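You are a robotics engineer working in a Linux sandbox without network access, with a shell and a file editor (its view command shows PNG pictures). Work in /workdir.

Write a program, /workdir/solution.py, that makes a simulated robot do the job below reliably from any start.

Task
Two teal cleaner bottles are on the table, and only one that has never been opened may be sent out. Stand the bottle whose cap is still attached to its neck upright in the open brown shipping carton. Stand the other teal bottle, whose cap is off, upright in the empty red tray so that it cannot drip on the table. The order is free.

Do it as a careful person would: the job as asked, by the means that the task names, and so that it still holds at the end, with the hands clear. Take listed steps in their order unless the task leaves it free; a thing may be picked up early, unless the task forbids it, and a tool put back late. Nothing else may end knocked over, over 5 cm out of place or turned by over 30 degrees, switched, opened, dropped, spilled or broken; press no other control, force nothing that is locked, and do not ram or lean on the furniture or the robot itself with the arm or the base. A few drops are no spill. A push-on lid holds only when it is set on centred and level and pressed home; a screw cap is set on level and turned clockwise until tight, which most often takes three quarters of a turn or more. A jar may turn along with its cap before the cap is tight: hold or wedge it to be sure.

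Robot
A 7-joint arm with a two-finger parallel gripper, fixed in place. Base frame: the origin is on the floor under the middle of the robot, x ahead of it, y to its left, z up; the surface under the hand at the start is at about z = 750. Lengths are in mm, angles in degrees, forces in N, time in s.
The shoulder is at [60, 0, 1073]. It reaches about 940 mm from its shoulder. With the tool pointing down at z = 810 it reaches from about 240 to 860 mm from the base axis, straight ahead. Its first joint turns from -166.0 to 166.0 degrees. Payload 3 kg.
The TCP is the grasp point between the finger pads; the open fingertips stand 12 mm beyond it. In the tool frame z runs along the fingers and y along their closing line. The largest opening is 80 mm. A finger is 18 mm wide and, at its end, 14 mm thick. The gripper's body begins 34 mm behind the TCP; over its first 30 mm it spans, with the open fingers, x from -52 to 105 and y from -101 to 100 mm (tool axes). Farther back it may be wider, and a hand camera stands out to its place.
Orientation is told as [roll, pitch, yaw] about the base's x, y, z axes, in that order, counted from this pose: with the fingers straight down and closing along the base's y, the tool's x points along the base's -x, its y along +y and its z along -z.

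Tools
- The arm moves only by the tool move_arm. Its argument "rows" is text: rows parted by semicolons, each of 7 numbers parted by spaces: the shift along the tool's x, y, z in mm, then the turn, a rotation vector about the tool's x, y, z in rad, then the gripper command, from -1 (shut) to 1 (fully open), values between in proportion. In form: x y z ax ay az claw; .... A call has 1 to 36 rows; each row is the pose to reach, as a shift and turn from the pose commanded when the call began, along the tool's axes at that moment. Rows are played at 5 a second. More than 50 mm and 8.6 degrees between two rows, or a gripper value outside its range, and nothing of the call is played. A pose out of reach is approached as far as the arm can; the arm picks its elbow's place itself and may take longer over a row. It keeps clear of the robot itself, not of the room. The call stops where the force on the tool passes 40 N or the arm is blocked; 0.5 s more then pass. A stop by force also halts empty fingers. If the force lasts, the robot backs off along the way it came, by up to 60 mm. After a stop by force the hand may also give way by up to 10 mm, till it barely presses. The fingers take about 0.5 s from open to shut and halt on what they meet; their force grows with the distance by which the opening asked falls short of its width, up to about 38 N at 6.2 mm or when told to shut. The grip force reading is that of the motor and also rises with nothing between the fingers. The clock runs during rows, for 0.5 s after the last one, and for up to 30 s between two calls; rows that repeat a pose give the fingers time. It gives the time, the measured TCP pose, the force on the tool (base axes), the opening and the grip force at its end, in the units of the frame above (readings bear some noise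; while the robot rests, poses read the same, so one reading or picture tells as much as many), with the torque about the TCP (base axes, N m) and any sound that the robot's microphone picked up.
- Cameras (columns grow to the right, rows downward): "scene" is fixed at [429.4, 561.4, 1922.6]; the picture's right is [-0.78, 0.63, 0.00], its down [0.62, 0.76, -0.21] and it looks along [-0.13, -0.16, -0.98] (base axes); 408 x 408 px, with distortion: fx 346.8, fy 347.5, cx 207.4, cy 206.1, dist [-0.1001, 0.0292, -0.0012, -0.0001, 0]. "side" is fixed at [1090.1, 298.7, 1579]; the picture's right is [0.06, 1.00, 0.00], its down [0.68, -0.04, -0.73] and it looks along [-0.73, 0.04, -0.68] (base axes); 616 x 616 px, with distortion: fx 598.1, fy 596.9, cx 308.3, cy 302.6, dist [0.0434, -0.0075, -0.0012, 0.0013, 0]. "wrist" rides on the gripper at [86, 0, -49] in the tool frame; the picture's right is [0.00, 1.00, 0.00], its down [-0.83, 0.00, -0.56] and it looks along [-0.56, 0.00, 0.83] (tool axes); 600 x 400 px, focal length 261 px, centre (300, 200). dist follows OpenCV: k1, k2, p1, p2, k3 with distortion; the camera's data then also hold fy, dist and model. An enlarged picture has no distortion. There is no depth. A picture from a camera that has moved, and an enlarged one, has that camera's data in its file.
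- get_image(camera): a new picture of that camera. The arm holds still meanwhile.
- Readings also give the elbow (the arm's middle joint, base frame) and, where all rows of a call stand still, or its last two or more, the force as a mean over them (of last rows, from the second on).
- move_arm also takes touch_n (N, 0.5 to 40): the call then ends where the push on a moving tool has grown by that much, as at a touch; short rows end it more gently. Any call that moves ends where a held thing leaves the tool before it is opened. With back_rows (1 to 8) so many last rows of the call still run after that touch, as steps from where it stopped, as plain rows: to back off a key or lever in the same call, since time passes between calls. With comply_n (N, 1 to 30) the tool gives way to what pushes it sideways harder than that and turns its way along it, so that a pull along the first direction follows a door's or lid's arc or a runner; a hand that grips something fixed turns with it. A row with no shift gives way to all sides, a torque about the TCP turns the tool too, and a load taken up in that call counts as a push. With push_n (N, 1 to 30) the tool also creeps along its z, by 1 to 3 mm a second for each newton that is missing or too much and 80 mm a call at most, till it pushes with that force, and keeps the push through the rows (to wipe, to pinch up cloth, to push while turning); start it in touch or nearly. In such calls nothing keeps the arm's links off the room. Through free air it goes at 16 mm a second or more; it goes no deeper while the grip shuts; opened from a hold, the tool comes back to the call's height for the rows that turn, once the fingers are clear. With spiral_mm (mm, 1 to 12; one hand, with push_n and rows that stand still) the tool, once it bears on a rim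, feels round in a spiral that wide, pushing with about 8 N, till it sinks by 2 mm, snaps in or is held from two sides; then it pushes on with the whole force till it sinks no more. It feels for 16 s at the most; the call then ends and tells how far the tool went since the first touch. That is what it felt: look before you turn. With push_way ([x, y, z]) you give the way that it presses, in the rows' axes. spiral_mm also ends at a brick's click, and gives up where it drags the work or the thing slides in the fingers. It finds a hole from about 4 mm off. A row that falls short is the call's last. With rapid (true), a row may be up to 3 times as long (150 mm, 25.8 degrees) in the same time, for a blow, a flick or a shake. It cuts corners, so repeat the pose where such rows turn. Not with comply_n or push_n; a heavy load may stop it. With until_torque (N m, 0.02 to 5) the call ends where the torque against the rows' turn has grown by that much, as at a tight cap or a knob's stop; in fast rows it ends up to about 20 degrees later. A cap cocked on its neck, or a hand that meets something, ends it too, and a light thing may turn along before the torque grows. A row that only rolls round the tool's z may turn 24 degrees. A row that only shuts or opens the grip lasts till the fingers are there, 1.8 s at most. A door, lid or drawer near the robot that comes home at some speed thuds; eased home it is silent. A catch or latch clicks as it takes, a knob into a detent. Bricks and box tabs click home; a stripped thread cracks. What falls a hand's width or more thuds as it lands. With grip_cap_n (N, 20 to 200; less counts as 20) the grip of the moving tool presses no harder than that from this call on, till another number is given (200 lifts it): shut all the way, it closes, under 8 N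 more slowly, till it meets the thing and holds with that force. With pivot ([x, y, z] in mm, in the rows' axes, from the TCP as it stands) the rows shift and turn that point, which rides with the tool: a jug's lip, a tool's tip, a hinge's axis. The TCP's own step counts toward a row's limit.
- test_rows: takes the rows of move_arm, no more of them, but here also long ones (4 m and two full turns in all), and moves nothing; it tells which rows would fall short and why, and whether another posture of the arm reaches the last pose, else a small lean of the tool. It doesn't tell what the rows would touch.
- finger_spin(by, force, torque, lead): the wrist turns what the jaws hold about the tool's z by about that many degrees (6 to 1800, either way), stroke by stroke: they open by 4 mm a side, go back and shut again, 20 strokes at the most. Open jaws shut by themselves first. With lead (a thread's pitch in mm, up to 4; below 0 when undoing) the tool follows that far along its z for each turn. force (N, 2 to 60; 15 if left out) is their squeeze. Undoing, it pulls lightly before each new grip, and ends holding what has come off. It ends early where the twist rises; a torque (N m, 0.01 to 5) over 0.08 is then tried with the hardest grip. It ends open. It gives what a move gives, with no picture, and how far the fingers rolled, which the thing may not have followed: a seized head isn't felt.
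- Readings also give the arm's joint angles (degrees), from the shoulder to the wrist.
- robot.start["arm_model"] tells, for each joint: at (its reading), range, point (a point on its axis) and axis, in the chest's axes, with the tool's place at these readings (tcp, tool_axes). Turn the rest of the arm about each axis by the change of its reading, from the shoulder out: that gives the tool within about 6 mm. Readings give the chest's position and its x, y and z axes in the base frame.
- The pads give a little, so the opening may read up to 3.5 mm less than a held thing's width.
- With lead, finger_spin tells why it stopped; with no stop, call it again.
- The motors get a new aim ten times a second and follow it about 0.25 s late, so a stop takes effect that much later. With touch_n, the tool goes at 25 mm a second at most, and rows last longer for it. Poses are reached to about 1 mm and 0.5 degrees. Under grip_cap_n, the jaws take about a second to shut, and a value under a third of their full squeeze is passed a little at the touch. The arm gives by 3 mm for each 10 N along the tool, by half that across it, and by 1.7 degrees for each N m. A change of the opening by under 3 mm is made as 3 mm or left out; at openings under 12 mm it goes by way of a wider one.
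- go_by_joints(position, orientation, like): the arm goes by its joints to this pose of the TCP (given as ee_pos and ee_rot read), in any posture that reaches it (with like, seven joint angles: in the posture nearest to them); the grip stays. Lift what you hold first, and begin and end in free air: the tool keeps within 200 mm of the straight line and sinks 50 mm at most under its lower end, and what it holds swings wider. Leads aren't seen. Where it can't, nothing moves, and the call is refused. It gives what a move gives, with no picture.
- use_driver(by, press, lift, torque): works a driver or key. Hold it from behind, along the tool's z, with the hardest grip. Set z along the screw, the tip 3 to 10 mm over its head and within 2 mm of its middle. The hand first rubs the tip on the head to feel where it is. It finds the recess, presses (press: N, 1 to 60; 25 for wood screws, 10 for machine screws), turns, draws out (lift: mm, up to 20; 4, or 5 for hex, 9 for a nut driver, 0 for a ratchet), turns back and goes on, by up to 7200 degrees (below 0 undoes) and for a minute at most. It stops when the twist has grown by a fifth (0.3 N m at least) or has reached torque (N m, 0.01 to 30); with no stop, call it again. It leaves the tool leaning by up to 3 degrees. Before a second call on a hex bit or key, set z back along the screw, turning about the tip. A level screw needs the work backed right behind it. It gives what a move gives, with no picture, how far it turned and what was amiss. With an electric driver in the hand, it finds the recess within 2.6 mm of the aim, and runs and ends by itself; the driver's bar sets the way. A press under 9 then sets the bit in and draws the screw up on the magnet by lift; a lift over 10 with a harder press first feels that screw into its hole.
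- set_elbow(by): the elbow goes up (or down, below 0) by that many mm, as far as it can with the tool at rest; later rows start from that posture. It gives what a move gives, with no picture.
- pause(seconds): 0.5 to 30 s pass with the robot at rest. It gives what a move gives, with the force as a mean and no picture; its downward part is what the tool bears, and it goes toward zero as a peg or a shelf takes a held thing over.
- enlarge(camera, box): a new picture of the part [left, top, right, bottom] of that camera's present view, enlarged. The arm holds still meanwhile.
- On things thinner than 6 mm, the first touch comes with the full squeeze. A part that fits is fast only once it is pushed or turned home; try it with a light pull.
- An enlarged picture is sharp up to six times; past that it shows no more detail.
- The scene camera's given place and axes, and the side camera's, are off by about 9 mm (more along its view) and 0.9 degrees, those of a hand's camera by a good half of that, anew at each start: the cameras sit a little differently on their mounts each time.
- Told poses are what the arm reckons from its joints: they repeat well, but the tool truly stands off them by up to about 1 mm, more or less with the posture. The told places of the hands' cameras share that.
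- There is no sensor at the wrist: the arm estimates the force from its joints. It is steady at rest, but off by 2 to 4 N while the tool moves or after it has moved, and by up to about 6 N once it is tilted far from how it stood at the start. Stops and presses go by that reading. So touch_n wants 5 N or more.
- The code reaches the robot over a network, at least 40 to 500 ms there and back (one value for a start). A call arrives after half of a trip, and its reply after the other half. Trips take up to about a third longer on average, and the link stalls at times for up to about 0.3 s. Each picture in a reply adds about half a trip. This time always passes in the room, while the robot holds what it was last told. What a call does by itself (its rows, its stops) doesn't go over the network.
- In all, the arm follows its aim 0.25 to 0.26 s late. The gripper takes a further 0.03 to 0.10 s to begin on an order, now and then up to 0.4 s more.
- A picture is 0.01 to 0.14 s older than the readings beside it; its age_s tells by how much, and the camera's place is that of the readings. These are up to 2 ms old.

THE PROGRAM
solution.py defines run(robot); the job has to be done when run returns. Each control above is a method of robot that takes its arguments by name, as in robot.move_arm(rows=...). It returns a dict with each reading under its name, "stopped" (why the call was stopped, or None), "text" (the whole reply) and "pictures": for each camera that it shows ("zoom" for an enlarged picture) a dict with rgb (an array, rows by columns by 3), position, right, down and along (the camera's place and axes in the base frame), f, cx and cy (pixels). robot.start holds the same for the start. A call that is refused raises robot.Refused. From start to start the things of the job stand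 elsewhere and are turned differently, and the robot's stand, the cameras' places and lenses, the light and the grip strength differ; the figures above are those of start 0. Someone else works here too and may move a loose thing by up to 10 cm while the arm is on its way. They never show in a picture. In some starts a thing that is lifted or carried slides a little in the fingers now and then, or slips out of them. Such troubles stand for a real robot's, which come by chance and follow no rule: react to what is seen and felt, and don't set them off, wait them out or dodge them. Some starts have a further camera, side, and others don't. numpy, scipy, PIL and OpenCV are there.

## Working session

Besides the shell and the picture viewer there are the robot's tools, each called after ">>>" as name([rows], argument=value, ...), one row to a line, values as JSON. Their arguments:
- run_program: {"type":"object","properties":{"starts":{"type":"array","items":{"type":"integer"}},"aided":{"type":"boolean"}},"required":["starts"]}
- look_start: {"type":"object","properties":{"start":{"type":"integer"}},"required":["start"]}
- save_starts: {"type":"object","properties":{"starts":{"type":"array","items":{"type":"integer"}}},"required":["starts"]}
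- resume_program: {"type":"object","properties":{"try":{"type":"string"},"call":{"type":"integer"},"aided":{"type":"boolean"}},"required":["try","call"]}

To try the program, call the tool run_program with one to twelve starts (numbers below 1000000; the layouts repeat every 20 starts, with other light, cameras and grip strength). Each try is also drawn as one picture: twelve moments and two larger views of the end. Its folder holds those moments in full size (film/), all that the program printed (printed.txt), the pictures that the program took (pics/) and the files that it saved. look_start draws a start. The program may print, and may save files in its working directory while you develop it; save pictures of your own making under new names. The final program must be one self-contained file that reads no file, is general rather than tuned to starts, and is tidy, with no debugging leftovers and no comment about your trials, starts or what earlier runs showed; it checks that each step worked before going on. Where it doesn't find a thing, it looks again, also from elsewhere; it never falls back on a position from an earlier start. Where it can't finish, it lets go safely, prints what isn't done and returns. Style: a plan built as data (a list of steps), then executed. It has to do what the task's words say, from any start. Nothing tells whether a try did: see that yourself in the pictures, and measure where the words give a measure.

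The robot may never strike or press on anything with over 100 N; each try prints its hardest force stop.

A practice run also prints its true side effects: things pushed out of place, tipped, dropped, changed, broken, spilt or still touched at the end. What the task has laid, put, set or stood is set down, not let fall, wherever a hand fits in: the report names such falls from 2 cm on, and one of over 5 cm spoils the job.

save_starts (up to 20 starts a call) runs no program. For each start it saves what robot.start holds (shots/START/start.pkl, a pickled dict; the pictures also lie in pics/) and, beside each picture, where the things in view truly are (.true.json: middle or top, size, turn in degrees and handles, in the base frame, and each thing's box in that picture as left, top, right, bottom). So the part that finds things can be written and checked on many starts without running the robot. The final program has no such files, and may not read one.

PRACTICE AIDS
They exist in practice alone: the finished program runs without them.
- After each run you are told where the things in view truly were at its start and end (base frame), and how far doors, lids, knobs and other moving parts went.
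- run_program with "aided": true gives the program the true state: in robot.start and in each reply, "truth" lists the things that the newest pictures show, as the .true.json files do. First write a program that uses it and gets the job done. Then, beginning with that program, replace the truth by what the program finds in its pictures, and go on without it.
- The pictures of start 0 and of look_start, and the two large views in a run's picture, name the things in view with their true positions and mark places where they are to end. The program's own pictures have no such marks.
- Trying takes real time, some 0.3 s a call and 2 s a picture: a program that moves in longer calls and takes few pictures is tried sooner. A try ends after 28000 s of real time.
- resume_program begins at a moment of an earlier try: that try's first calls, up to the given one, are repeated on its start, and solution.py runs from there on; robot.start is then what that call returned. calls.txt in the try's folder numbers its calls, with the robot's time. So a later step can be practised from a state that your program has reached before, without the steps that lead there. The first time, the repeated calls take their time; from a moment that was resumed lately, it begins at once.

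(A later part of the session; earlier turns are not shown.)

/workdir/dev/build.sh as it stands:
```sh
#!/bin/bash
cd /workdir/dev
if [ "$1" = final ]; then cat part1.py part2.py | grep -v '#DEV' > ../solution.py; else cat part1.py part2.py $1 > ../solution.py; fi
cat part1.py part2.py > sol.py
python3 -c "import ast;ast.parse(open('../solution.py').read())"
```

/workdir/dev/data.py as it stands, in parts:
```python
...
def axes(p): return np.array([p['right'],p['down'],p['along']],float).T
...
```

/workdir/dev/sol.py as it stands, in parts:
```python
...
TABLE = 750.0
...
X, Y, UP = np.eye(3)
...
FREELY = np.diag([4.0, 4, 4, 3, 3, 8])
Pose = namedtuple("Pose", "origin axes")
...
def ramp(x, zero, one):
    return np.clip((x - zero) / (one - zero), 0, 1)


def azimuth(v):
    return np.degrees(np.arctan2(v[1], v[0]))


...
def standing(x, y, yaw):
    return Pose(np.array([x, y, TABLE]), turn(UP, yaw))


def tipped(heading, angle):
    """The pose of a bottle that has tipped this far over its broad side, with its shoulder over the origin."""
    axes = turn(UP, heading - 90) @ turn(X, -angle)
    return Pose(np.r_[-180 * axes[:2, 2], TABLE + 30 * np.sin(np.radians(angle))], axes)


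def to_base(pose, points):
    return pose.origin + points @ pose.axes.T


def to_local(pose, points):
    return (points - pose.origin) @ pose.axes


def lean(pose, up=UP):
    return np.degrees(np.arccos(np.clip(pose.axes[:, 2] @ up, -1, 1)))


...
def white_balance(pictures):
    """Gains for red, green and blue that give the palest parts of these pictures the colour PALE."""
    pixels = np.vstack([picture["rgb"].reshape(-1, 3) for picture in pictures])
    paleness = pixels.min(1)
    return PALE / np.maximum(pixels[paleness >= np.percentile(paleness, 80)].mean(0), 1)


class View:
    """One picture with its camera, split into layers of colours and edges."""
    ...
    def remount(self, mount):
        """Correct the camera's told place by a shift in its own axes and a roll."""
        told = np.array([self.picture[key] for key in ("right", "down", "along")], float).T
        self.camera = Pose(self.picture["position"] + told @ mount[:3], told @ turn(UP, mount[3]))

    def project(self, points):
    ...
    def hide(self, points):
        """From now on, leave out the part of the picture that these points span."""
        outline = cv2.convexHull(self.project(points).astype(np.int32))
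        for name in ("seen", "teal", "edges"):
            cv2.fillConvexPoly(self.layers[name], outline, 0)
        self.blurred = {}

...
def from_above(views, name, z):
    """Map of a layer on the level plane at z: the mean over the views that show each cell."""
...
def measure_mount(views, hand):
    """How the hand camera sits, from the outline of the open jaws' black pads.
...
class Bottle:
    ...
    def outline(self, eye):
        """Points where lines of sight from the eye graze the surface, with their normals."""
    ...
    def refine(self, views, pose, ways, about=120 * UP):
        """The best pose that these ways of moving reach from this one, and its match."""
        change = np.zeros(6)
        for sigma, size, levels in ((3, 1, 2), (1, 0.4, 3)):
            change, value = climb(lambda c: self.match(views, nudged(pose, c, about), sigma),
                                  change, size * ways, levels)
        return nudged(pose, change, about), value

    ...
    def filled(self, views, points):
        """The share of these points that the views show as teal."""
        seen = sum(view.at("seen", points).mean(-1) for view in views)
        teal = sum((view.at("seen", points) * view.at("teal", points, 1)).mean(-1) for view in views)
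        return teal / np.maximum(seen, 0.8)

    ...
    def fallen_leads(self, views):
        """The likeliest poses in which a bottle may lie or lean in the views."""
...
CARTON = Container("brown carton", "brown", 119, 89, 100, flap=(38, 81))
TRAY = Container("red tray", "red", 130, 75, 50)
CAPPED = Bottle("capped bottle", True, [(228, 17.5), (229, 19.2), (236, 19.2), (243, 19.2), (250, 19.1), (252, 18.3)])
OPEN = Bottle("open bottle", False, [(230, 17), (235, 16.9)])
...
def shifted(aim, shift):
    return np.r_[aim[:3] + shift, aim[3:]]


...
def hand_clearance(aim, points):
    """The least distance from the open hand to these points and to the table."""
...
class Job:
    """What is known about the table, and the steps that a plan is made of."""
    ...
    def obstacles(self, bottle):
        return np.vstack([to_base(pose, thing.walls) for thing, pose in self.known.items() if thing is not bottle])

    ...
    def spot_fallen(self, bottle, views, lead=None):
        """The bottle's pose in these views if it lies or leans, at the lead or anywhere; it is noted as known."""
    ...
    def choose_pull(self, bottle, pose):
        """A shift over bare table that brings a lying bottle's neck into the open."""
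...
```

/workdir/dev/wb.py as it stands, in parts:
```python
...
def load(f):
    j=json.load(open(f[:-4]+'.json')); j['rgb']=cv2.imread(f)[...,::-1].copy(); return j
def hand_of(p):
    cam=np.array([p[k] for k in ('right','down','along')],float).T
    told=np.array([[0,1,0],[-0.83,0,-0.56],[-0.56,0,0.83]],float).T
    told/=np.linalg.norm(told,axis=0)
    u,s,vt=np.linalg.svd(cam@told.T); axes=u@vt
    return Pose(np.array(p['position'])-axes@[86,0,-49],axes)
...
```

>>> run_program(starts=[81,82,83,84,85,86,87,88,89,90,91,92])

```text
start 81: the program ran to its end; ended at 95 s after 54 calls; force stops 0; side effects: none; picture: runs/094_start81/film.png
truly, at the start (base frame, mm): cleaner bottle middle [558.0, 426.0, 874.0], turned 37.0 degrees; shipping carton top [656.0, 228.0, 752.0], turned -73.0 degrees; cleaner bottle middle [434.0, 605.0, 874.0], turned -33.0 degrees; outgoing post tray top [113.0, 769.0, 752.0], turned -4.0 degrees; shipping carton front flap middle [554.0, 197.0, 891.0], turned to 115.0 degrees (shut 0.0, open 130.0); lid middle [558.0, 426.0, 989.0], turned 37.0 degrees; shipping carton middle [656.0, 228.0, 800.0], turned -73.0 degrees; shipping carton back flap middle [758.0, 259.0, 891.0], turned to 115.0 degrees (shut 0.0, open 130.0)
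truly, at the end (base frame, mm): cleaner bottle middle [659.0, 229.0, 877.0], turned 17.0 degrees; shipping carton top [656.0, 228.0, 752.0], turned -73.0 degrees; cleaner bottle middle [115.0, 771.0, 878.0], turned -5.0 degrees; outgoing post tray top [113.0, 769.0, 752.0], turned -4.0 degrees; lid middle [659.0, 229.0, 992.0], turned 17.0 degrees; shipping carton front flap middle [554.0, 197.0, 891.0], turned to 115.0 degrees (shut 0.0, open 130.0); shipping carton back flap middle [758.0, 259.0, 891.0], turned to 115.0 degrees (shut 0.0, open 130.0); shipping carton middle [656.0, 228.0, 800.0], turned -73.0 degrees
truly, parts that move: shipping carton front flap turns from 0 (shut) to 130 (open) degrees: 115 at the start, 115 to 115 on the way, 115 at the end; shipping carton back flap turns from 0 (shut) to 130 (open) degrees: 115 at the start, 115 to 115 on the way, 115 at the end; adding machine zero key slides from 0 (shut) to 3 (open) mm: -0 at the start, -0 to -0 on the way, -0 at the end; adding machine total key slides from 0 (shut) to 3 (open) mm: -0 at the start, -0 to -0 on the way, -0 at the end; heavy stapler lever turns from 0 (shut) to 32 (open) degrees: -0 at the start, -0 to -0 on the way, -0 at the end; label printer print key slides from 0 (shut) to 3 (open) mm: -0 at the start, -0 to -0 on the way, -0 at the end; postal scale tare key slides from 0 (shut) to 3 (open) mm: -0 at the start, -0 to -0 on the way, -0 at the end; postal scale power key slides from 0 (shut) to 3 (open) mm: -0 at the start, -0 to -0 on the way, -0 at the end
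Both bottles stand where they belong.

start 82: the program ran to its end; ended at 105 s after 54 calls; force stops 0; side effects: none; picture: runs/094_start82/film.png
truly, at the start (base frame, mm): cleaner bottle middle [491.0, 494.0, 874.0], turned 132.0 degrees; shipping carton top [627.0, 336.0, 752.0], turned 46.0 degrees; cleaner bottle middle [373.0, 607.0, 874.0], turned 20.0 degrees; outgoing post tray top [132.0, 812.0, 752.0], turned 175.0 degrees; lid middle [491.0, 494.0, 989.0], turned 132.0 degrees
truly, at the end (base frame, mm): cleaner bottle middle [630.0, 341.0, 877.0], turned 114.0 degrees; shipping carton top [627.0, 336.0, 752.0], turned 46.0 degrees; cleaner bottle middle [131.0, 813.0, 878.0], turned 40.0 degrees; outgoing post tray top [132.0, 812.0, 752.0], turned 175.0 degrees; lid middle [630.0, 341.0, 992.0], turned 114.0 degrees; shipping carton back flap middle [550.0, 410.0, 891.0], turned to 115.0 degrees (shut 0.0, open 130.0); shipping carton front flap middle [704.0, 262.0, 891.0], turned to 115.0 degrees (shut 0.0, open 130.0); shipping carton middle [627.0, 336.0, 800.0], turned 46.0 degrees
truly, parts that move: shipping carton back flap turns from 0 (shut) to 130 (open) degrees: 115 at the start, 115 to 115 on the way, 115 at the end; shipping carton front flap turns from 0 (shut) to 130 (open) degrees: 115 at the start, 115 to 115 on the way, 115 at the end; adding machine zero key slides from 0 (shut) to 3 (open) mm: -0 at the start, -0 to -0 on the way, -0 at the end; adding machine total key slides from 0 (shut) to 3 (open) mm: -0 at the start, -0 to -0 on the way, -0 at the end; adding machine one key slides from 0 (shut) to 3 (open) mm: -0 at the start, -0 to -0 on the way, -0 at the end; heavy stapler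 lever turns from 0 (shut) to 32 (open) degrees: -0 at the start, -0 to -0 on the way, -0 at the end; postal scale tare key slides from 0 (shut) to 3 (open) mm: -0 at the start, -0 to -0 on the way, -0 at the end
Both bottles stand where they belong.

start 83: the program ran to its end; ended at 98 s after 57 calls; force stops 0; side effects: none; picture: runs/094_start83/film.png
truly, at the start (base frame, mm): cleaner bottle middle [313.0, 414.0, 874.0], turned -33.0 degrees; shipping carton top [600.0, 187.0, 752.0], turned 34.0 degrees; cleaner bottle middle [343.0, 586.0, 874.0], turned -58.0 degrees; outgoing post tray top [80.0, 752.0, 752.0], turned -132.0 degrees; shipping carton back flap middle [541.0, 276.0, 891.0], turned to 115.0 degrees (shut 0.0, open 130.0); shipping carton front flap middle [660.0, 99.0, 891.0], turned to 115.0 degrees (shut 0.0, open 130.0); shipping carton middle [600.0, 187.0, 800.0], turned 34.0 degrees; lid middle [313.0, 414.0, 989.0], turned -33.0 degrees
truly, at the end (base frame, mm): cleaner bottle middle [601.0, 186.0, 877.0], turned -73.0 degrees; cleaner bottle middle [82.0, 751.0, 878.0], turned -33.0 degrees; outgoing post tray top [80.0, 752.0, 752.0], turned -132.0 degrees; lid middle [601.0, 186.0, 992.0], turned -73.0 degrees; shipping carton back flap middle [541.0, 276.0, 891.0], turned to 115.0 degrees (shut 0.0, open 130.0); shipping carton front flap middle [660.0, 99.0, 891.0], turned to 115.0 degrees (shut 0.0, open 130.0); shipping carton middle [600.0, 187.0, 800.0], turned 34.0 degrees
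truly, parts that move: shipping carton back flap turns from 0 (shut) to 130 (open) degrees: 115 at the start, 115 to 115 on the way, 115 at the end; shipping carton front flap turns from 0 (shut) to 130 (open) degrees: 115 at the start, 115 to 115 on the way, 115 at the end; adding machine total key slides from 0 (shut) to 3 (open) mm: -0 at the start, -0 to -0 on the way, -0 at the end; adding machine zero key slides from 0 (shut) to 3 (open) mm: -0 at the start, -0 to -0 on the way, -0 at the end; heavy stapler lever turns from 0 (shut) to 32 (open) degrees: -0 at the start, -0 to -0 on the way, -0 at the end; postal scale tare key slides from 0 (shut) to 3 (open) mm: -0 at the start, -0 to -0 on the way, -0 at the end; label printer print key slides from 0 (shut) to 3 (open) mm: -0 at the start, -0 to -0 on the way, -0 at the end
Both bottles stand where they belong.

start 84: the program ran to its end; ended at 87 s after 53 calls; force stops 0; side effects: none; picture: runs/094_start84/film.png
truly, at the start (base frame, mm): cleaner bottle middle [479.0, 416.0, 874.0], turned -13.0 degrees; shipping carton top [684.0, 282.0, 752.0], turned -56.0 degrees; cleaner bottle middle [371.0, 650.0, 874.0], turned 155.0 degrees; outgoing post tray top [188.0, 769.0, 752.0], turned -39.0 degrees; lid middle [479.0, 416.0, 989.0], turned -13.0 degrees; shipping carton front flap middle [595.0, 222.0, 891.0], turned to 115.0 degrees (shut 0.0, open 130.0); shipping carton middle [684.0, 282.0, 800.0], turned -56.0 degrees; shipping carton back flap middle [772.0, 342.0, 891.0], turned to 115.0 degrees (shut 0.0, open 130.0)
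truly, at the end (base frame, mm): cleaner bottle middle [686.0, 283.0, 877.0], turned -34.0 degrees; cleaner bottle middle [189.0, 767.0, 878.0], turned 171.0 degrees; outgoing post tray top [188.0, 769.0, 752.0], turned -39.0 degrees; lid middle [686.0, 283.0, 992.0], turned -34.0 degrees; shipping carton front flap middle [595.0, 222.0, 891.0], turned to 115.0 degrees (shut 0.0, open 130.0); shipping carton back flap middle [772.0, 342.0, 891.0], turned to 115.0 degrees (shut 0.0, open 130.0); shipping carton middle [684.0, 282.0, 800.0], turned -56.0 degrees
truly, parts that move: shipping carton front flap turns from 0 (shut) to 130 (open) degrees: 115 at the start, 115 to 115 on the way, 115 at the end; shipping carton back flap turns from 0 (shut) to 130 (open) degrees: 115 at the start, 115 to 115 on the way, 115 at the end; adding machine total key slides from 0 (shut) to 3 (open) mm: -0 at the start, -0 to -0 on the way, -0 at the end; adding machine zero key slides from 0 (shut) to 3 (open) mm: -0 at the start, -0 to -0 on the way, -0 at the end; heavy stapler lever turns from 0 (shut) to 32 (open) degrees: -0 at the start, -0 to -0 on the way, -0 at the end; postal scale tare key slides from 0 (shut) to 3 (open) mm: -0 at the start, -0 to -0 on the way, -0 at the end
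Both bottles stand where they belong.

start 85: the program ran to its end; ended at 87 s after 52 calls; force stops 0; side effects: none; picture: runs/094_start85/film.png
truly, at the start (base frame, mm): cleaner bottle middle [541.0, 20.0, 874.0], turned -78.0 degrees; shipping carton top [567.0, -218.0, 752.0], turned 58.0 degrees; cleaner bottle middle [508.0, 332.0, 874.0], turned -134.0 degrees; outgoing post tray top [521.0, 597.0, 752.0], turned -87.0 degrees; lid middle [541.0, 20.0, 989.0], turned -78.0 degrees
truly, at the end (base frame, mm): cleaner bottle middle [570.0, -215.0, 877.0], turned -103.0 degrees; shipping carton top [567.0, -218.0, 752.0], turned 58.0 degrees; cleaner bottle middle [520.0, 598.0, 878.0], turned -118.0 degrees; outgoing post tray top [521.0, 597.0, 752.0], turned -87.0 degrees; lid middle [570.0, -215.0, 992.0], turned -103.0 degrees; shipping carton back flap middle [476.0, -162.0, 891.0], turned to 115.0 degrees (shut 0.0, open 130.0); shipping carton front flap middle [658.0, -275.0, 891.0], turned to 115.0 degrees (shut 0.0, open 130.0); shipping carton middle [567.0, -218.0, 800.0], turned 58.0 degrees
truly, parts that move: shipping carton back flap turns from 0 (shut) to 130 (open) degrees: 115 at the start, 115 to 115 on the way, 115 at the end; shipping carton front flap turns from 0 (shut) to 130 (open) degrees: 115 at the start, 115 to 115 on the way, 115 at the end; adding machine zero key slides from 0 (shut) to 3 (open) mm: -0 at the start, -0 to -0 on the way, -0 at the end; adding machine total key slides from 0 (shut) to 3 (open) mm: -0 at the start, -0 to -0 on the way, -0 at the end; adding machine one key slides from 0 (shut) to 3 (open) mm: -0 at the start, -0 to -0 on the way, -0 at the end; postal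 scale tare key slides from 0 (shut) to 3 (open) mm: -0 at the start, -0 to -0 on the way, -0 at the end
Both bottles stand where they belong.

start 86: the program ran to its end; ended at 95 s after 54 calls; force stops 0; side effects: none; picture: runs/094_start86/film.png
truly, at the start (base frame, mm): cleaner bottle middle [371.0, 539.0, 874.0], turned -69.0 degrees; shipping carton top [610.0, 196.0, 752.0], turned 3.0 degrees; cleaner bottle middle [216.0, 629.0, 874.0], turned 29.0 degrees; outgoing post tray top [51.0, 764.0, 752.0], turned 60.0 degrees; lid middle [371.0, 539.0, 989.0], turned -69.0 degrees; outgoing post tray middle [51.0, 764.0, 775.0], turned -30.0 degrees
truly, at the end (base frame, mm): cleaner bottle middle [612.0, 197.0, 877.0], turned -110.0 degrees; shipping carton top [610.0, 196.0, 752.0], turned 3.0 degrees; cleaner bottle middle [53.0, 765.0, 878.0], turned 44.0 degrees; outgoing post tray top [51.0, 764.0, 752.0], turned 60.0 degrees; lid middle [612.0, 197.0, 992.0], turned -110.0 degrees; shipping carton front flap middle [616.0, 89.0, 891.0], turned to 115.0 degrees (shut 0.0, open 130.0); shipping carton back flap middle [605.0, 303.0, 891.0], turned to 115.0 degrees (shut 0.0, open 130.0); shipping carton middle [610.0, 196.0, 800.0], turned 3.0 degrees
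truly, parts that move: shipping carton back flap turns from 0 (shut) to 130 (open) degrees: 115 at the start, 115 to 115 on the way, 115 at the end; shipping carton front flap turns from 0 (shut) to 130 (open) degrees: 115 at the start, 115 to 115 on the way, 115 at the end; heavy stapler lever turns from 0 (shut) to 32 (open) degrees: -0 at the start, -0 to -0 on the way, -0 at the end; adding machine zero key slides from 0 (shut) to 3 (open) mm: -0 at the start, -0 to -0 on the way, -0 at the end; adding machine total key slides from 0 (shut) to 3 (open) mm: -0 at the start, -0 to -0 on the way, -0 at the end; postal scale tare key slides from 0 (shut) to 3 (open) mm: -0 at the start, -0 to -0 on the way, -0 at the end; postal scale power key slides from 0 (shut) to 3 (open) mm: -0 at the start, -0 to -0 on the way, -0 at the end
Both bottles stand where they belong.

start 87: the program ran to its end; ended at 228 s after 118 calls; force stops 0; side effects: floor cleaner tipped; picture: runs/094_start87/film.png
truly, at the start (base frame, mm): cleaner bottle middle [441.0, 431.0, 874.0], turned 142.0 degrees; shipping carton top [605.0, 305.0, 752.0], turned 41.0 degrees; cleaner bottle middle [515.0, 506.0, 874.0], turned -33.0 degrees; outgoing post tray top [156.0, 689.0, 752.0], turned -39.0 degrees; lid middle [441.0, 431.0, 989.0], turned 142.0 degrees; shipping carton front flap middle [676.0, 225.0, 891.0], turned to 115.0 degrees (shut 0.0, open 130.0); shipping carton back flap middle [535.0, 386.0, 891.0], turned to 115.0 degrees (shut 0.0, open 130.0); shipping carton middle [605.0, 305.0, 800.0], turned 41.0 degrees
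truly, at the end (base frame, mm): cleaner bottle middle [605.0, 306.0, 877.0], turned 123.0 degrees; shipping carton top [606.0, 304.0, 752.0], turned 41.0 degrees; cleaner bottle middle [545.0, 457.0, 781.0], turned 100.0 degrees; outgoing post tray top [156.0, 689.0, 752.0], turned -39.0 degrees; lid middle [605.0, 306.0, 992.0], turned 123.0 degrees; shipping carton back flap middle [538.0, 382.0, 892.0], turned to 110.5 degrees (shut 0.0, open 130.0)
truly, parts that move: shipping carton front flap turns from 0 (shut) to 130 (open) degrees: 115 at the start, 114.9 to 115 on the way, 114.9 at the end; shipping carton back flap turns from 0 (shut) to 130 (open) degrees: 115 at the start, 110.2 to 115 on the way, 110.5 at the end; adding machine zero key slides from 0 (shut) to 3 (open) mm: -0 at the start, -0 to -0 on the way, -0 at the end; heavy stapler lever turns from 0 (shut) to 32 (open) degrees: -0 at the start, -0 to -0 on the way, -0 at the end
carry: the bottle slipped out of the fingers
lift: the bottle slipped out of the fingers
carry: the bottle slipped out of the fingers
locate: the open bottle has fallen over
grasp_fallen: the neck of the fallen open bottle cannot be reached
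pull_clear: the fallen open bottle cannot be reached
locate: the open bottle has fallen over
grasp_fallen: the neck of the fallen open bottle cannot be reached
pull_clear: the fallen open bottle cannot be reached
Not done: the open bottle does not stand in the red tray.

start 88: the program ran to its end; ended at 92 s after 54 calls; force stops 0; side effects: none; picture: runs/094_start88/film.png
truly, at the start (base frame, mm): cleaner bottle middle [423.0, 443.0, 874.0], turned -38.0 degrees; shipping carton top [582.0, 299.0, 752.0], turned 124.0 degrees; cleaner bottle middle [338.0, 577.0, 874.0], turned 145.0 degrees; outgoing post tray top [112.0, 755.0, 752.0], turned -92.0 degrees; shipping carton back flap middle [493.0, 239.0, 891.0], turned to 115.0 degrees (shut 0.0, open 130.0); lid middle [423.0, 443.0, 989.0], turned -38.0 degrees; shipping carton middle [582.0, 299.0, 800.0], turned 124.0 degrees; shipping carton front flap middle [670.0, 359.0, 891.0], turned to 115.0 degrees (shut 0.0, open 130.0)
truly, at the end (base frame, mm): cleaner bottle middle [579.0, 299.0, 877.0], turned -60.0 degrees; shipping carton top [582.0, 299.0, 752.0], turned 124.0 degrees; cleaner bottle middle [111.0, 753.0, 878.0], turned 167.0 degrees; outgoing post tray top [112.0, 755.0, 752.0], turned -92.0 degrees; lid middle [579.0, 299.0, 993.0], turned -60.0 degrees; shipping carton back flap middle [493.0, 239.0, 891.0], turned to 115.0 degrees (shut 0.0, open 130.0); shipping carton front flap middle [670.0, 359.0, 891.0], turned to 115.0 degrees (shut 0.0, open 130.0); shipping carton middle [582.0, 299.0, 800.0], turned 124.0 degrees
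truly, parts that move: shipping carton back flap turns from 0 (shut) to 130 (open) degrees: 115 at the start, 115 to 115 on the way, 115 at the end; shipping carton front flap turns from 0 (shut) to 130 (open) degrees: 115 at the start, 115 to 115 on the way, 115 at the end; adding machine zero key slides from 0 (shut) to 3 (open) mm: -0 at the start, -0 to -0 on the way, -0 at the end; adding machine total key slides from 0 (shut) to 3 (open) mm: -0 at the start, -0 to -0 on the way, -0 at the end; postal scale tare key slides from 0 (shut) to 3 (open) mm: -0 at the start, -0 to -0 on the way, -0 at the end
Both bottles stand where they belong.

start 89: the program ran to its end; ended at 113 s after 54 calls; force stops 0; side effects: none; picture: runs/094_start89/film.png
truly, at the start (base frame, mm): cleaner bottle middle [450.0, 437.0, 874.0], turned -167.0 degrees; shipping carton top [559.0, 245.0, 752.0], turned -62.0 degrees; cleaner bottle middle [279.0, 501.0, 874.0], turned 124.0 degrees; outgoing post tray top [27.0, 762.0, 752.0], turned -65.0 degrees; lid middle [450.0, 437.0, 989.0], turned -167.0 degrees; shipping carton front flap middle [464.0, 195.0, 891.0], turned to 115.0 degrees (shut 0.0, open 130.0); lid middle [283.0, 707.0, 762.0], turned -135.0 degrees
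truly, at the end (base frame, mm): cleaner bottle middle [557.0, 248.0, 877.0], turned 171.0 degrees; shipping carton top [559.0, 245.0, 752.0], turned -62.0 degrees; cleaner bottle middle [27.0, 765.0, 878.0], turned 153.0 degrees; outgoing post tray top [27.0, 762.0, 752.0], turned -65.0 degrees; lid middle [557.0, 248.0, 992.0], turned 171.0 degrees; shipping carton front flap middle [464.0, 195.0, 891.0], turned to 115.0 degrees (shut 0.0, open 130.0); shipping carton back flap middle [653.0, 294.0, 891.0], turned to 115.0 degrees (shut 0.0, open 130.0); shipping carton middle [559.0, 245.0, 800.0], turned -62.0 degrees
truly, parts that move: shipping carton front flap turns from 0 (shut) to 130 (open) degrees: 115 at the start, 115 to 115 on the way, 115 at the end; shipping carton back flap turns from 0 (shut) to 130 (open) degrees: 115 at the start, 115 to 115 on the way, 115 at the end; adding machine zero key slides from 0 (shut) to 3 (open) mm: -0 at the start, -0 to -0 on the way, -0 at the end; adding machine total key slides from 0 (shut) to 3 (open) mm: -0 at the start, -0 to -0 on the way, -0 at the end; adding machine one key slides from 0 (shut) to 3 (open) mm: -0 at the start, -0 to -0 on the way, -0 at the end; postal scale tare key slides from 0 (shut) to 3 (open) mm: -0 at the start, -0 to -0 on the way, -0 at the end
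Both bottles stand where they belong.

start 90: the program ran to its end; ended at 99 s after 56 calls; force stops 0; side effects: none; picture: runs/094_start90/film.png
truly, at the start (base frame, mm): cleaner bottle middle [473.0, 385.0, 874.0], turned 57.0 degrees; shipping carton top [682.0, 107.0, 752.0], turned -57.0 degrees; cleaner bottle middle [410.0, 492.0, 874.0], turned 77.0 degrees; outgoing post tray top [109.0, 721.0, 752.0], turned 137.0 degrees; lid middle [473.0, 385.0, 989.0], turned 57.0 degrees; outgoing post tray middle [109.0, 721.0, 775.0], turned 47.0 degrees; lid middle [318.0, 672.0, 762.0], turned -135.0 degrees
truly, at the end (base frame, mm): cleaner bottle middle [682.0, 107.0, 877.0], turned 24.0 degrees; cleaner bottle middle [110.0, 720.0, 878.0], turned 108.0 degrees; lid middle [682.0, 107.0, 992.0], turned 24.0 degrees; shipping carton front flap middle [593.0, 49.0, 891.0], turned to 115.0 degrees (shut 0.0, open 130.0); shipping carton back flap middle [772.0, 165.0, 891.0], turned to 115.0 degrees (shut 0.0, open 130.0); shipping carton middle [682.0, 107.0, 800.0], turned -57.0 degrees
truly, parts that move: shipping carton front flap turns from 0 (shut) to 130 (open) degrees: 115 at the start, 115 to 115 on the way, 115 at the end; shipping carton back flap turns from 0 (shut) to 130 (open) degrees: 115 at the start, 115 to 115 on the way, 115 at the end; adding machine zero key slides from 0 (shut) to 3 (open) mm: -0 at the start, -0 to -0 on the way, -0 at the end; adding machine total key slides from 0 (shut) to 3 (open) mm: -0 at the start, -0 to -0 on the way, -0 at the end; adding machine one key slides from 0 (shut) to 3 (open) mm: -0 at the start, -0 to -0 on the way, -0 at the end; adding machine plus key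 slides from 0 (shut) to 3 (open) mm: -0 at the start, -0 to -0 on the way, -0 at the end; heavy stapler lever turns from 0 (shut) to 32 (open) degrees: -0 at the start, -0 to -0 on the way, -0 at the end; postal scale tare key slides from 0 (shut) to 3 (open) mm: -0 at the start, -0 to -0 on the way, -0 at the end
Both bottles stand where they belong.

start 91: the program ran to its end; ended at 97 s after 56 calls; force stops 0; side effects: none; picture: runs/094_start91/film.png
truly, at the start (base frame, mm): cleaner bottle middle [274.0, 548.0, 874.0], turned -151.0 degrees; shipping carton top [640.0, 161.0, 752.0], turned -27.0 degrees; cleaner bottle middle [354.0, 479.0, 874.0], turned 64.0 degrees; outgoing post tray top [124.0, 670.0, 752.0], turned 46.0 degrees; lid middle [274.0, 548.0, 989.0], turned -151.0 degrees; shipping carton back flap middle [689.0, 255.0, 891.0], turned to 115.0 degrees (shut 0.0, open 130.0); shipping carton front flap middle [591.0, 66.0, 891.0], turned to 115.0 degrees (shut 0.0, open 130.0); shipping carton middle [640.0, 161.0, 800.0], turned -27.0 degrees; paper roll middle [474.0, 622.0, 778.0], turned -135.0 degrees; report middle [629.0, 516.0, 760.0], turned -133.0 degrees; report middle [629.0, 516.0, 753.0], turned -135.0 degrees
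truly, at the end (base frame, mm): cleaner bottle middle [637.0, 162.0, 877.0], turned 156.0 degrees; shipping carton top [640.0, 161.0, 752.0], turned -27.0 degrees; cleaner bottle middle [127.0, 667.0, 878.0], turned 89.0 degrees; outgoing post tray top [124.0, 670.0, 752.0], turned 46.0 degrees; lid middle [637.0, 162.0, 993.0], turned 156.0 degrees; shipping carton front flap middle [591.0, 66.0, 891.0], turned to 115.0 degrees (shut 0.0, open 130.0); shipping carton back flap middle [689.0, 255.0, 891.0], turned to 115.0 degrees (shut 0.0, open 130.0); shipping carton middle [640.0, 161.0, 800.0], turned -27.0 degrees
truly, parts that move: shipping carton back flap turns from 0 (shut) to 130 (open) degrees: 115 at the start, 115 to 115 on the way, 115 at the end; shipping carton front flap turns from 0 (shut) to 130 (open) degrees: 115 at the start, 115 to 115 on the way, 115 at the end; adding machine total key slides from 0 (shut) to 3 (open) mm: -0 at the start, -0 to -0 on the way, -0 at the end; adding machine zero key slides from 0 (shut) to 3 (open) mm: -0 at the start, -0 to -0 on the way, -0 at the end; postal scale tare key slides from 0 (shut) to 3 (open) mm: -0 at the start, -0 to -0 on the way, -0 at the end
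Both bottles stand where they belong.

start 92: the program ran to its end; ended at 97 s after 54 calls; force stops 0; side effects: none; picture: runs/094_start92/film.png
truly, at the start (base frame, mm): cleaner bottle middle [414.0, 402.0, 874.0], turned 94.0 degrees; shipping carton top [583.0, 255.0, 752.0], turned 131.0 degrees; cleaner bottle middle [326.0, 531.0, 874.0], turned 76.0 degrees; outgoing post tray top [54.0, 825.0, 752.0], turned 176.0 degrees; lid middle [414.0, 402.0, 989.0], turned 94.0 degrees
truly, at the end (base frame, mm): cleaner bottle middle [583.0, 255.0, 877.0], turned 72.0 degrees; shipping carton top [583.0, 255.0, 752.0], turned 131.0 degrees; cleaner bottle middle [55.0, 826.0, 878.0], turned 106.0 degrees; outgoing post tray top [54.0, 825.0, 752.0], turned 176.0 degrees; lid middle [583.0, 255.0, 992.0], turned 72.0 degrees; shipping carton back flap middle [503.0, 185.0, 891.0], turned to 115.0 degrees (shut 0.0, open 130.0); shipping carton front flap middle [664.0, 325.0, 891.0], turned to 115.0 degrees (shut 0.0, open 130.0); shipping carton middle [583.0, 255.0, 800.0], turned 131.0 degrees
truly, parts that move: shipping carton back flap turns from 0 (shut) to 130 (open) degrees: 115 at the start, 115 to 115 on the way, 115 at the end; shipping carton front flap turns from 0 (shut) to 130 (open) degrees: 115 at the start, 115 to 115 on the way, 115 at the end; adding machine zero key slides from 0 (shut) to 3 (open) mm: -0 at the start, -0 to -0 on the way, -0 at the end; adding machine total key slides from 0 (shut) to 3 (open) mm: -0 at the start, -0 to -0 on the way, -0 at the end; postal scale tare key slides from 0 (shut) to 3 (open) mm: -0 at the start, -0 to -0 on the way, -0 at the end; label printer print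 key slides from 0 (shut) to 3 (open) mm: -0 at the start, -0 to -0 on the way, -0 at the end; postal scale power key slides from 0 (shut) to 3 (open) mm: -0 at the start, -0 to -0 on the way, -0 at the end
Both bottles stand where they belong.
```

View /workdir/runs/094_start87/film.png

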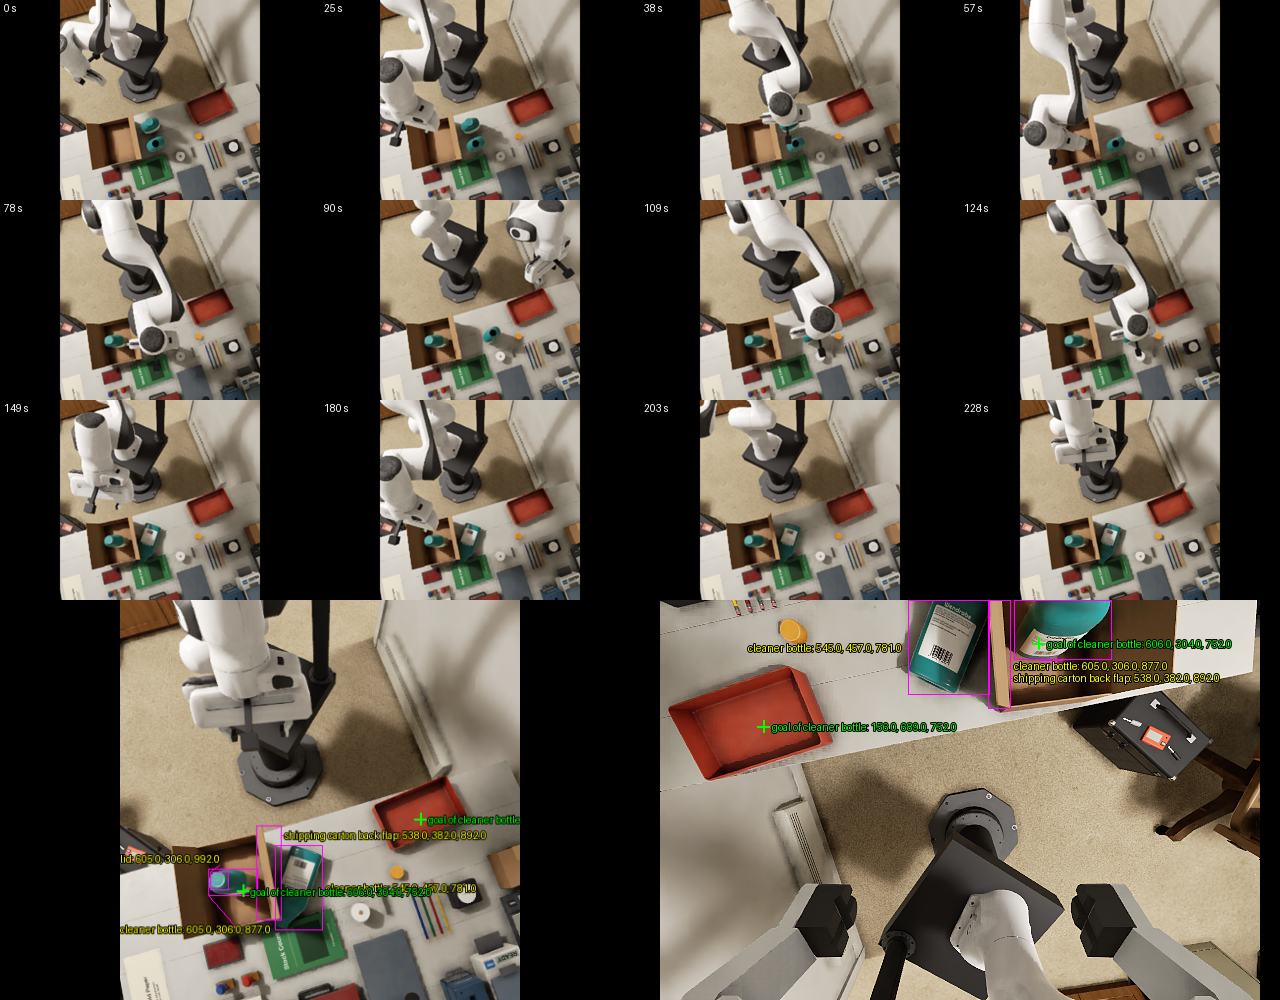

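```bash
cd /workdir; md5sum solution.py dev/final_v94.py; awk '{printf "%s:%s:%s ", $1,$2,substr($4,1,4)}' runs/094_start87/calls.txt; echo; ls runs/094_start87/pics | grep png | tr '\n' ' '
```

```text
a23d41438eecb62b2574d6657efc4857  solution.py
a23d41438eecb62b2574d6657efc4857  dev/final_v94.py
1:1.6:move 2:9.6:move 3:11.7:move 4:12.0:get_ 5:14.4:move 6:14.8:get_ 7:17.2:move 8:17.5:get_ 9:24.9:move 10:25.3:get_ 11:27.5:move 12:27.9:get_ 13:30.1:move 14:30.4:get_ 15:32.8:move 16:34.9:move 17:38.0:move 18:38.3:get_ 19:43.8:move 20:44.2:get_ 21:46.8:move 22:50.7:move 23:52.6:move 24:54.1:move 25:54.4:get_ 26:56.7:move 27:58.1:move 28:60.0:move 29:60.3:get_ 30:64.5:move 31:64.9:get_ 32:68.1:move 33:68.5:get_ 34:70.8:move 35:71.1:get_ 36:73.4:move 37:75.4:move 38:78.5:move 39:78.8:get_ 40:81.5:move 41:83.8:move 42:85.9:move 43:87.5:move 44:90.0:move 45:90.3:get_ 46:93.1:move 47:93.5:get_ 48:96.2:move 49:96.6:get_ 50:98.8:move 51:100.9:move 52:102.7:move 53:105.1:move 54:107.2:move 55:109.0:move 56:110.5:move 57:113.1:move 58:113.4:get_ 59:116.2:move 60:116.6:get_ 61:118.8:move 62:119.2:get_ 63:121.4:move 64:123.5:move 65:126.6:move 66:127.0:get_ 67:128.8:move 68:131.1:move 69:133.1:move 70:134.8:move 71:137.4:move 72:137.7:get_ 73:140.3:move 74:140.6:get_ 75:143.7:move 76:144.1:get_ 77:146.5:move 78:146.8:get_ 79:149.3:move 80:149.6:get_ 81:155.1:move 82:155.5:get_ 83:158.9:move 84:159.2:get_ 85:162.4:move 86:162.8:get_ 87:166.0:move 88:166.5:get_ 89:169.9:move 90:170.2:get_ 91:176.6:test 92:177.6:test 93:180.1:move 94:180.4:get_ 95:184.5:move 96:184.8:get_ 97:188.1:move 98:188.4:get_ 99:191.5:move 100:191.8:get_ 101:194.3:move 102:194.6:get_ 103:197.1:move 104:197.4:get_ 105:202.5:move 106:202.8:get_ 107:206.2:move 108:206.6:get_ 109:209.8:move 110:210.1:get_ 111:213.2:move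 112:213.5:get_ 113:216.9:move 114:217.3:get_ 115:223.2:test 116:224.8:test 117:227.0:test 118:228.0:test 
000_scene.png 000_side.png 000_wrist.png 005_wrist.png 007_wrist.png 010_wrist.png 013_wrist.png 015_wrist.png 018_wrist.png 023_wrist.png 026_wrist.png 032_wrist.png 037_wrist.png 040_wrist.png 042_wrist.png 045_wrist.png 050_wrist.png 058_wrist.png 060_wrist.png 063_wrist.png 074_wrist.png 077_wrist.png 079_wrist.png 084_wrist.png 091_wrist.png 094_wrist.png 096_wrist.png 098_wrist.png 101_wrist.png 103_wrist.png 106_wrist.png 108_wrist.png 110_wrist.png 113_wrist.png 118_wrist.png 120_wrist.png 122_wrist.png 125_wrist.png 127_wrist.png 129_wrist.png 132_wrist.png 134_wrist.png 136_wrist.png 139_wrist.png 141_wrist.png 
```

```bash
cd /workdir/dev; ./build.sh final; grep -n "def choose_pull" part2.py; sed -n '/def choose_pull/,/def grasp_fallen/p' part2.py; cat > r87.py <<'E'
import sol,wb,pickle
from sol import *
sol.note=lambda *a:None
run='../runs/094_start87/pics/%03d_wrist.png'
ps=[wb.load(run%n) for n in (5,7,10)]; g=white_balance(ps); vs=[View(p,True,g) for p in ps]
mount,c=measure_mount(vs,wb.hand_of(ps[-1]))
for v in vs: v.remount(mount)
class R:
    start=pickle.load(open('../shots/0/start.pkl','rb'))
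job=Job(R()); job.arm.can_follow=lambda aims:True
job.bare=ramp(from_above(vs, "bare", TABLE) + from_above(vs, "teal", TABLE), 0, 0.7)
job.known={CAPPED:standing(605,306,123),CARTON:standing(606,304,41),TRAY:standing(156,689,-39)}
for ns in ((96,98,101),(103,106,108,110,113)):
    pose=job.spot_fallen(OPEN,[View(wb.load(run%n),True,g,mount) for n in ns]); print(ns,pose and (to_base(pose,124*UP).round(),round(azimuth(pose.axes[:,2])),round(lean(pose))))
shift=job.choose_pull(OPEN,pose); print('shift',shift.round())
points=np.vstack([job.obstacles(OPEN),to_base(pose,OPEN.walls)])
for k in (2,3):
    ring=to_base(pose,OPEN.rings[k]); top=np.r_[ring.mean(0)[:2],ring[:,2].max()+12]
    for tilt in (0,20):
        print(k,tilt,[(t,round(min(hand_clearance(s,points) for s in (shifted(a,100*UP),a,shifted(a,shift))))) for t in range(15,-306,-20) for a in [np.r_[top,t,tilt]]])
E
python3 r87.py
```

```text
536:    def choose_pull(self, bottle, pose):
    def choose_pull(self, bottle, pose):
        """A shift over bare table that brings a lying bottle's neck into the open."""
        terrain, body = self.terrain(bottle), to_base(pose, bottle.walls)

        def risk(shift):
            passed = body + np.linspace(0.4, 1, 4)[:, None, None] * shift
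            hits = read(terrain.heights, cell_of(passed)) > np.maximum(passed[..., 2] - TABLE, 10)
            return read(terrain.risk, cell_of(passed)).mean() + 200 * hits.mean() + np.linalg.norm(shift) / 60

        shifts = [length * turn(UP, azimuth(-pose.axes[:, 2]) + aside)[:, 0]
                  for length, aside in lattice(range(60, 261, 40), range(-90, 91, 30))]
        for shift in sorted((shift for shift in shifts if risk(shift) < 20), key=risk):
            note("pull?", np.round(shift), round(risk(shift), 1))  #DEV
            if all(self.find_raising(bottle, Pose(pose.origin + share * shift, pose.axes), -5) for share in (1, 0.7)):
                return shift
        raise DeadEnd(f"there is no room to draw the fallen {bottle.name} clear")

    def pull_clear(self, bottle, container):
        """Press the shut fingers lightly on a lying bottle and draw it to where its neck can be taken."""
        arm, pose = self.arm, self.known[bottle]
        shift = self.choose_pull(bottle, pose)
        points = np.vstack([self.obstacles(bottle), to_base(pose, bottle.walls)])

        def merit(aim):
            way = (shifted(aim, 100 * UP), aim, shifted(aim, shift))
            too_far = max(map(stretch, way)) - 700
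            return min(4, *(hand_clearance(step, points) for step in way)) - max(too_far, 0) - aim[4] / 20

        tops = [np.r_[ring.mean(0)[:2], ring[:, 2].max() + 12] for ring in to_base(pose, bottle.rings[[3, 2, 4]])]
        postures = lattice(range(-15, -200, -20), [0, 20])
        aim = max((np.r_[top, posture] for top in tops for posture in postures), key=merit)
        note("press", np.round(aim), round(merit(aim), 1))  #DEV
        if merit(aim) < -6:
            raise DeadEnd(f"the fallen {bottle.name} cannot be reached")
        arm.rise()
        arm.move(drawn_in(np.r_[aim[:2], 1100, aim[3:]]), within=40)
        arm.set_jaws(0, 3)
        arm.move(shifted(aim, 100 * UP), shifted(aim, 25 * UP), pace=25)
        if not arm.move(shifted(aim, -15 * UP), pace=3, touch_n=6):
            raise Setback(f"the fallen {bottle.name} is no longer where it was")
        arm.move(shifted(arm.aim, shift), pace=4, within=50, push_n=7, push_way=list(-arm.pose.axes[2]))
        self.known[bottle] = Pose(pose.origin + shift, pose.axes)
        arm.move(shifted(arm.aim, 100 * UP), within=20)
        arm.set_jaws(80, 2)

    def grasp_fallen(self, bottle, container):
(96, 98, 101) None
(103, 106, 108, 110, 113) (array([514., 463., 785.]), -144, 88)
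shift [-59.  81.   0.]
2 0 [(15, -43), (-5, -43), (-25, -43), (-45, -43), (-65, -43), (-85, -43), (-105, -43), (-125, -43), (-145, -43), (-165, -43), (-185, -43), (-205, -43), (-225, -43), (-245, -39), (-265, -25), (-285, -15), (-305, -20)]
2 20 [(15, -52), (-5, -51), (-25, -44), (-45, -37), (-65, -31), (-85, -25), (-105, -21), (-125, -23), (-145, -27), (-165, -32), (-185, -37), (-205, -42), (-225, -47), (-245, -51), (-265, -52), (-285, -52), (-305, -52)]
3 0 [(15, -42), (-5, -42), (-25, -42), (-45, -42), (-65, -42), (-85, -42), (-105, -42), (-125, -42), (-145, -42), (-165, -42), (-185, -42), (-205, -42), (-225, -42), (-245, -39), (-265, -22), (-285, -18), (-305, -36)]
3 20 [(15, -50), (-5, -52), (-25, -42), (-45, -36), (-65, -30), (-85, -22), (-105, -21), (-125, -27), (-145, -34), (-165, -41), (-185, -48), (-205, -49), (-225, -50), (-245, -51), (-265, -51), (-285, -51), (-305, -51)]
```

```bash
cd /workdir/dev; sed -i '/^shift=job/,$d' r87.py; cat >> r87.py <<'E'
t=tipped(10,89); true=Pose(t.origin+np.r_[np.array([545,457])-to_base(t,124*UP)[:2],0],t.axes)
ims=[]
for n in (96,98,101,103,106,108,110,113,94):
    v=View(wb.load(run%n),True,g,mount); im=cv2.resize(v.picture['rgb'][...,::-1],None,fx=3,fy=3,interpolation=cv2.INTER_CUBIC)
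    for p,col in ((pose,(0,0,255)),(true,(0,255,255))):
        for uv in v.project(to_base(p,OPEN.outline(to_local(p,v.camera.origin))[0])): cv2.circle(im,tuple((3*uv).astype(int)),1,col,-1)
    c=(3*v.project(to_base(true,124*UP))).astype(int)+400
    im=np.pad(im,((400,400),(400,400),(0,0)))[c[1]-220:c[1]+220,c[0]-220:c[0]+220].copy()
    ims.append(cv2.putText(im,str(n),(5,25),0,0.8,(255,255,0),2))
cv2.imwrite('/tmp/m.png',np.vstack([np.hstack(ims[i:i+3]) for i in (0,3,6)]))
for ns in ((96,98,101),(103,106,108,110,113)):
    V=[View(wb.load(run%n),True,g,mount) for n in ns]
    for v in V: v.hide(to_base(job.known[CAPPED],CAPPED.walls))
    print('true',OPEN.refine(V,true,FREELY)[1],OPEN.filled(V,to_base(true,OPEN.unlabelled)),'wrong',OPEN.refine(V,pose,FREELY)[1])
    print([(round(azimuth(l.axes[:,2])),round(lean(l)),round(OPEN.refine(V,l,FREELY)[1],2)) for l in OPEN.fallen_leads(V)])
E
python3 r87.py
```

```text
(96, 98, 101) None
(103, 106, 108, 110, 113) (array([514., 463., 785.]), -144, 88)
true 0.6455346610827256 0.5362815 wrong 0.6185905111270311
[(12, 88, np.float64(0.64)), (12, 88, np.float64(0.66)), (132, 88, np.float64(0.54)), (132, 70, np.float64(0.56)), (144, 70, np.float64(0.6)), (84, 88, np.float64(0.36)), (-168, 88, np.float64(0.58)), (48, 70, np.float64(0.41))]
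true 0.6554692098861662 0.5414978 wrong 0.7420592772855543
[(120, 88, np.float64(0.53)), (96, 88, np.float64(0.65)), (84, 88, np.float64(0.51)), (120, 88, np.float64(0.61)), (-168, 70, np.float64(0.51)), (-144, 88, np.float64(0.74)), (96, 88, np.float64(0.65)), (132, 70, np.float64(0.62))]
```

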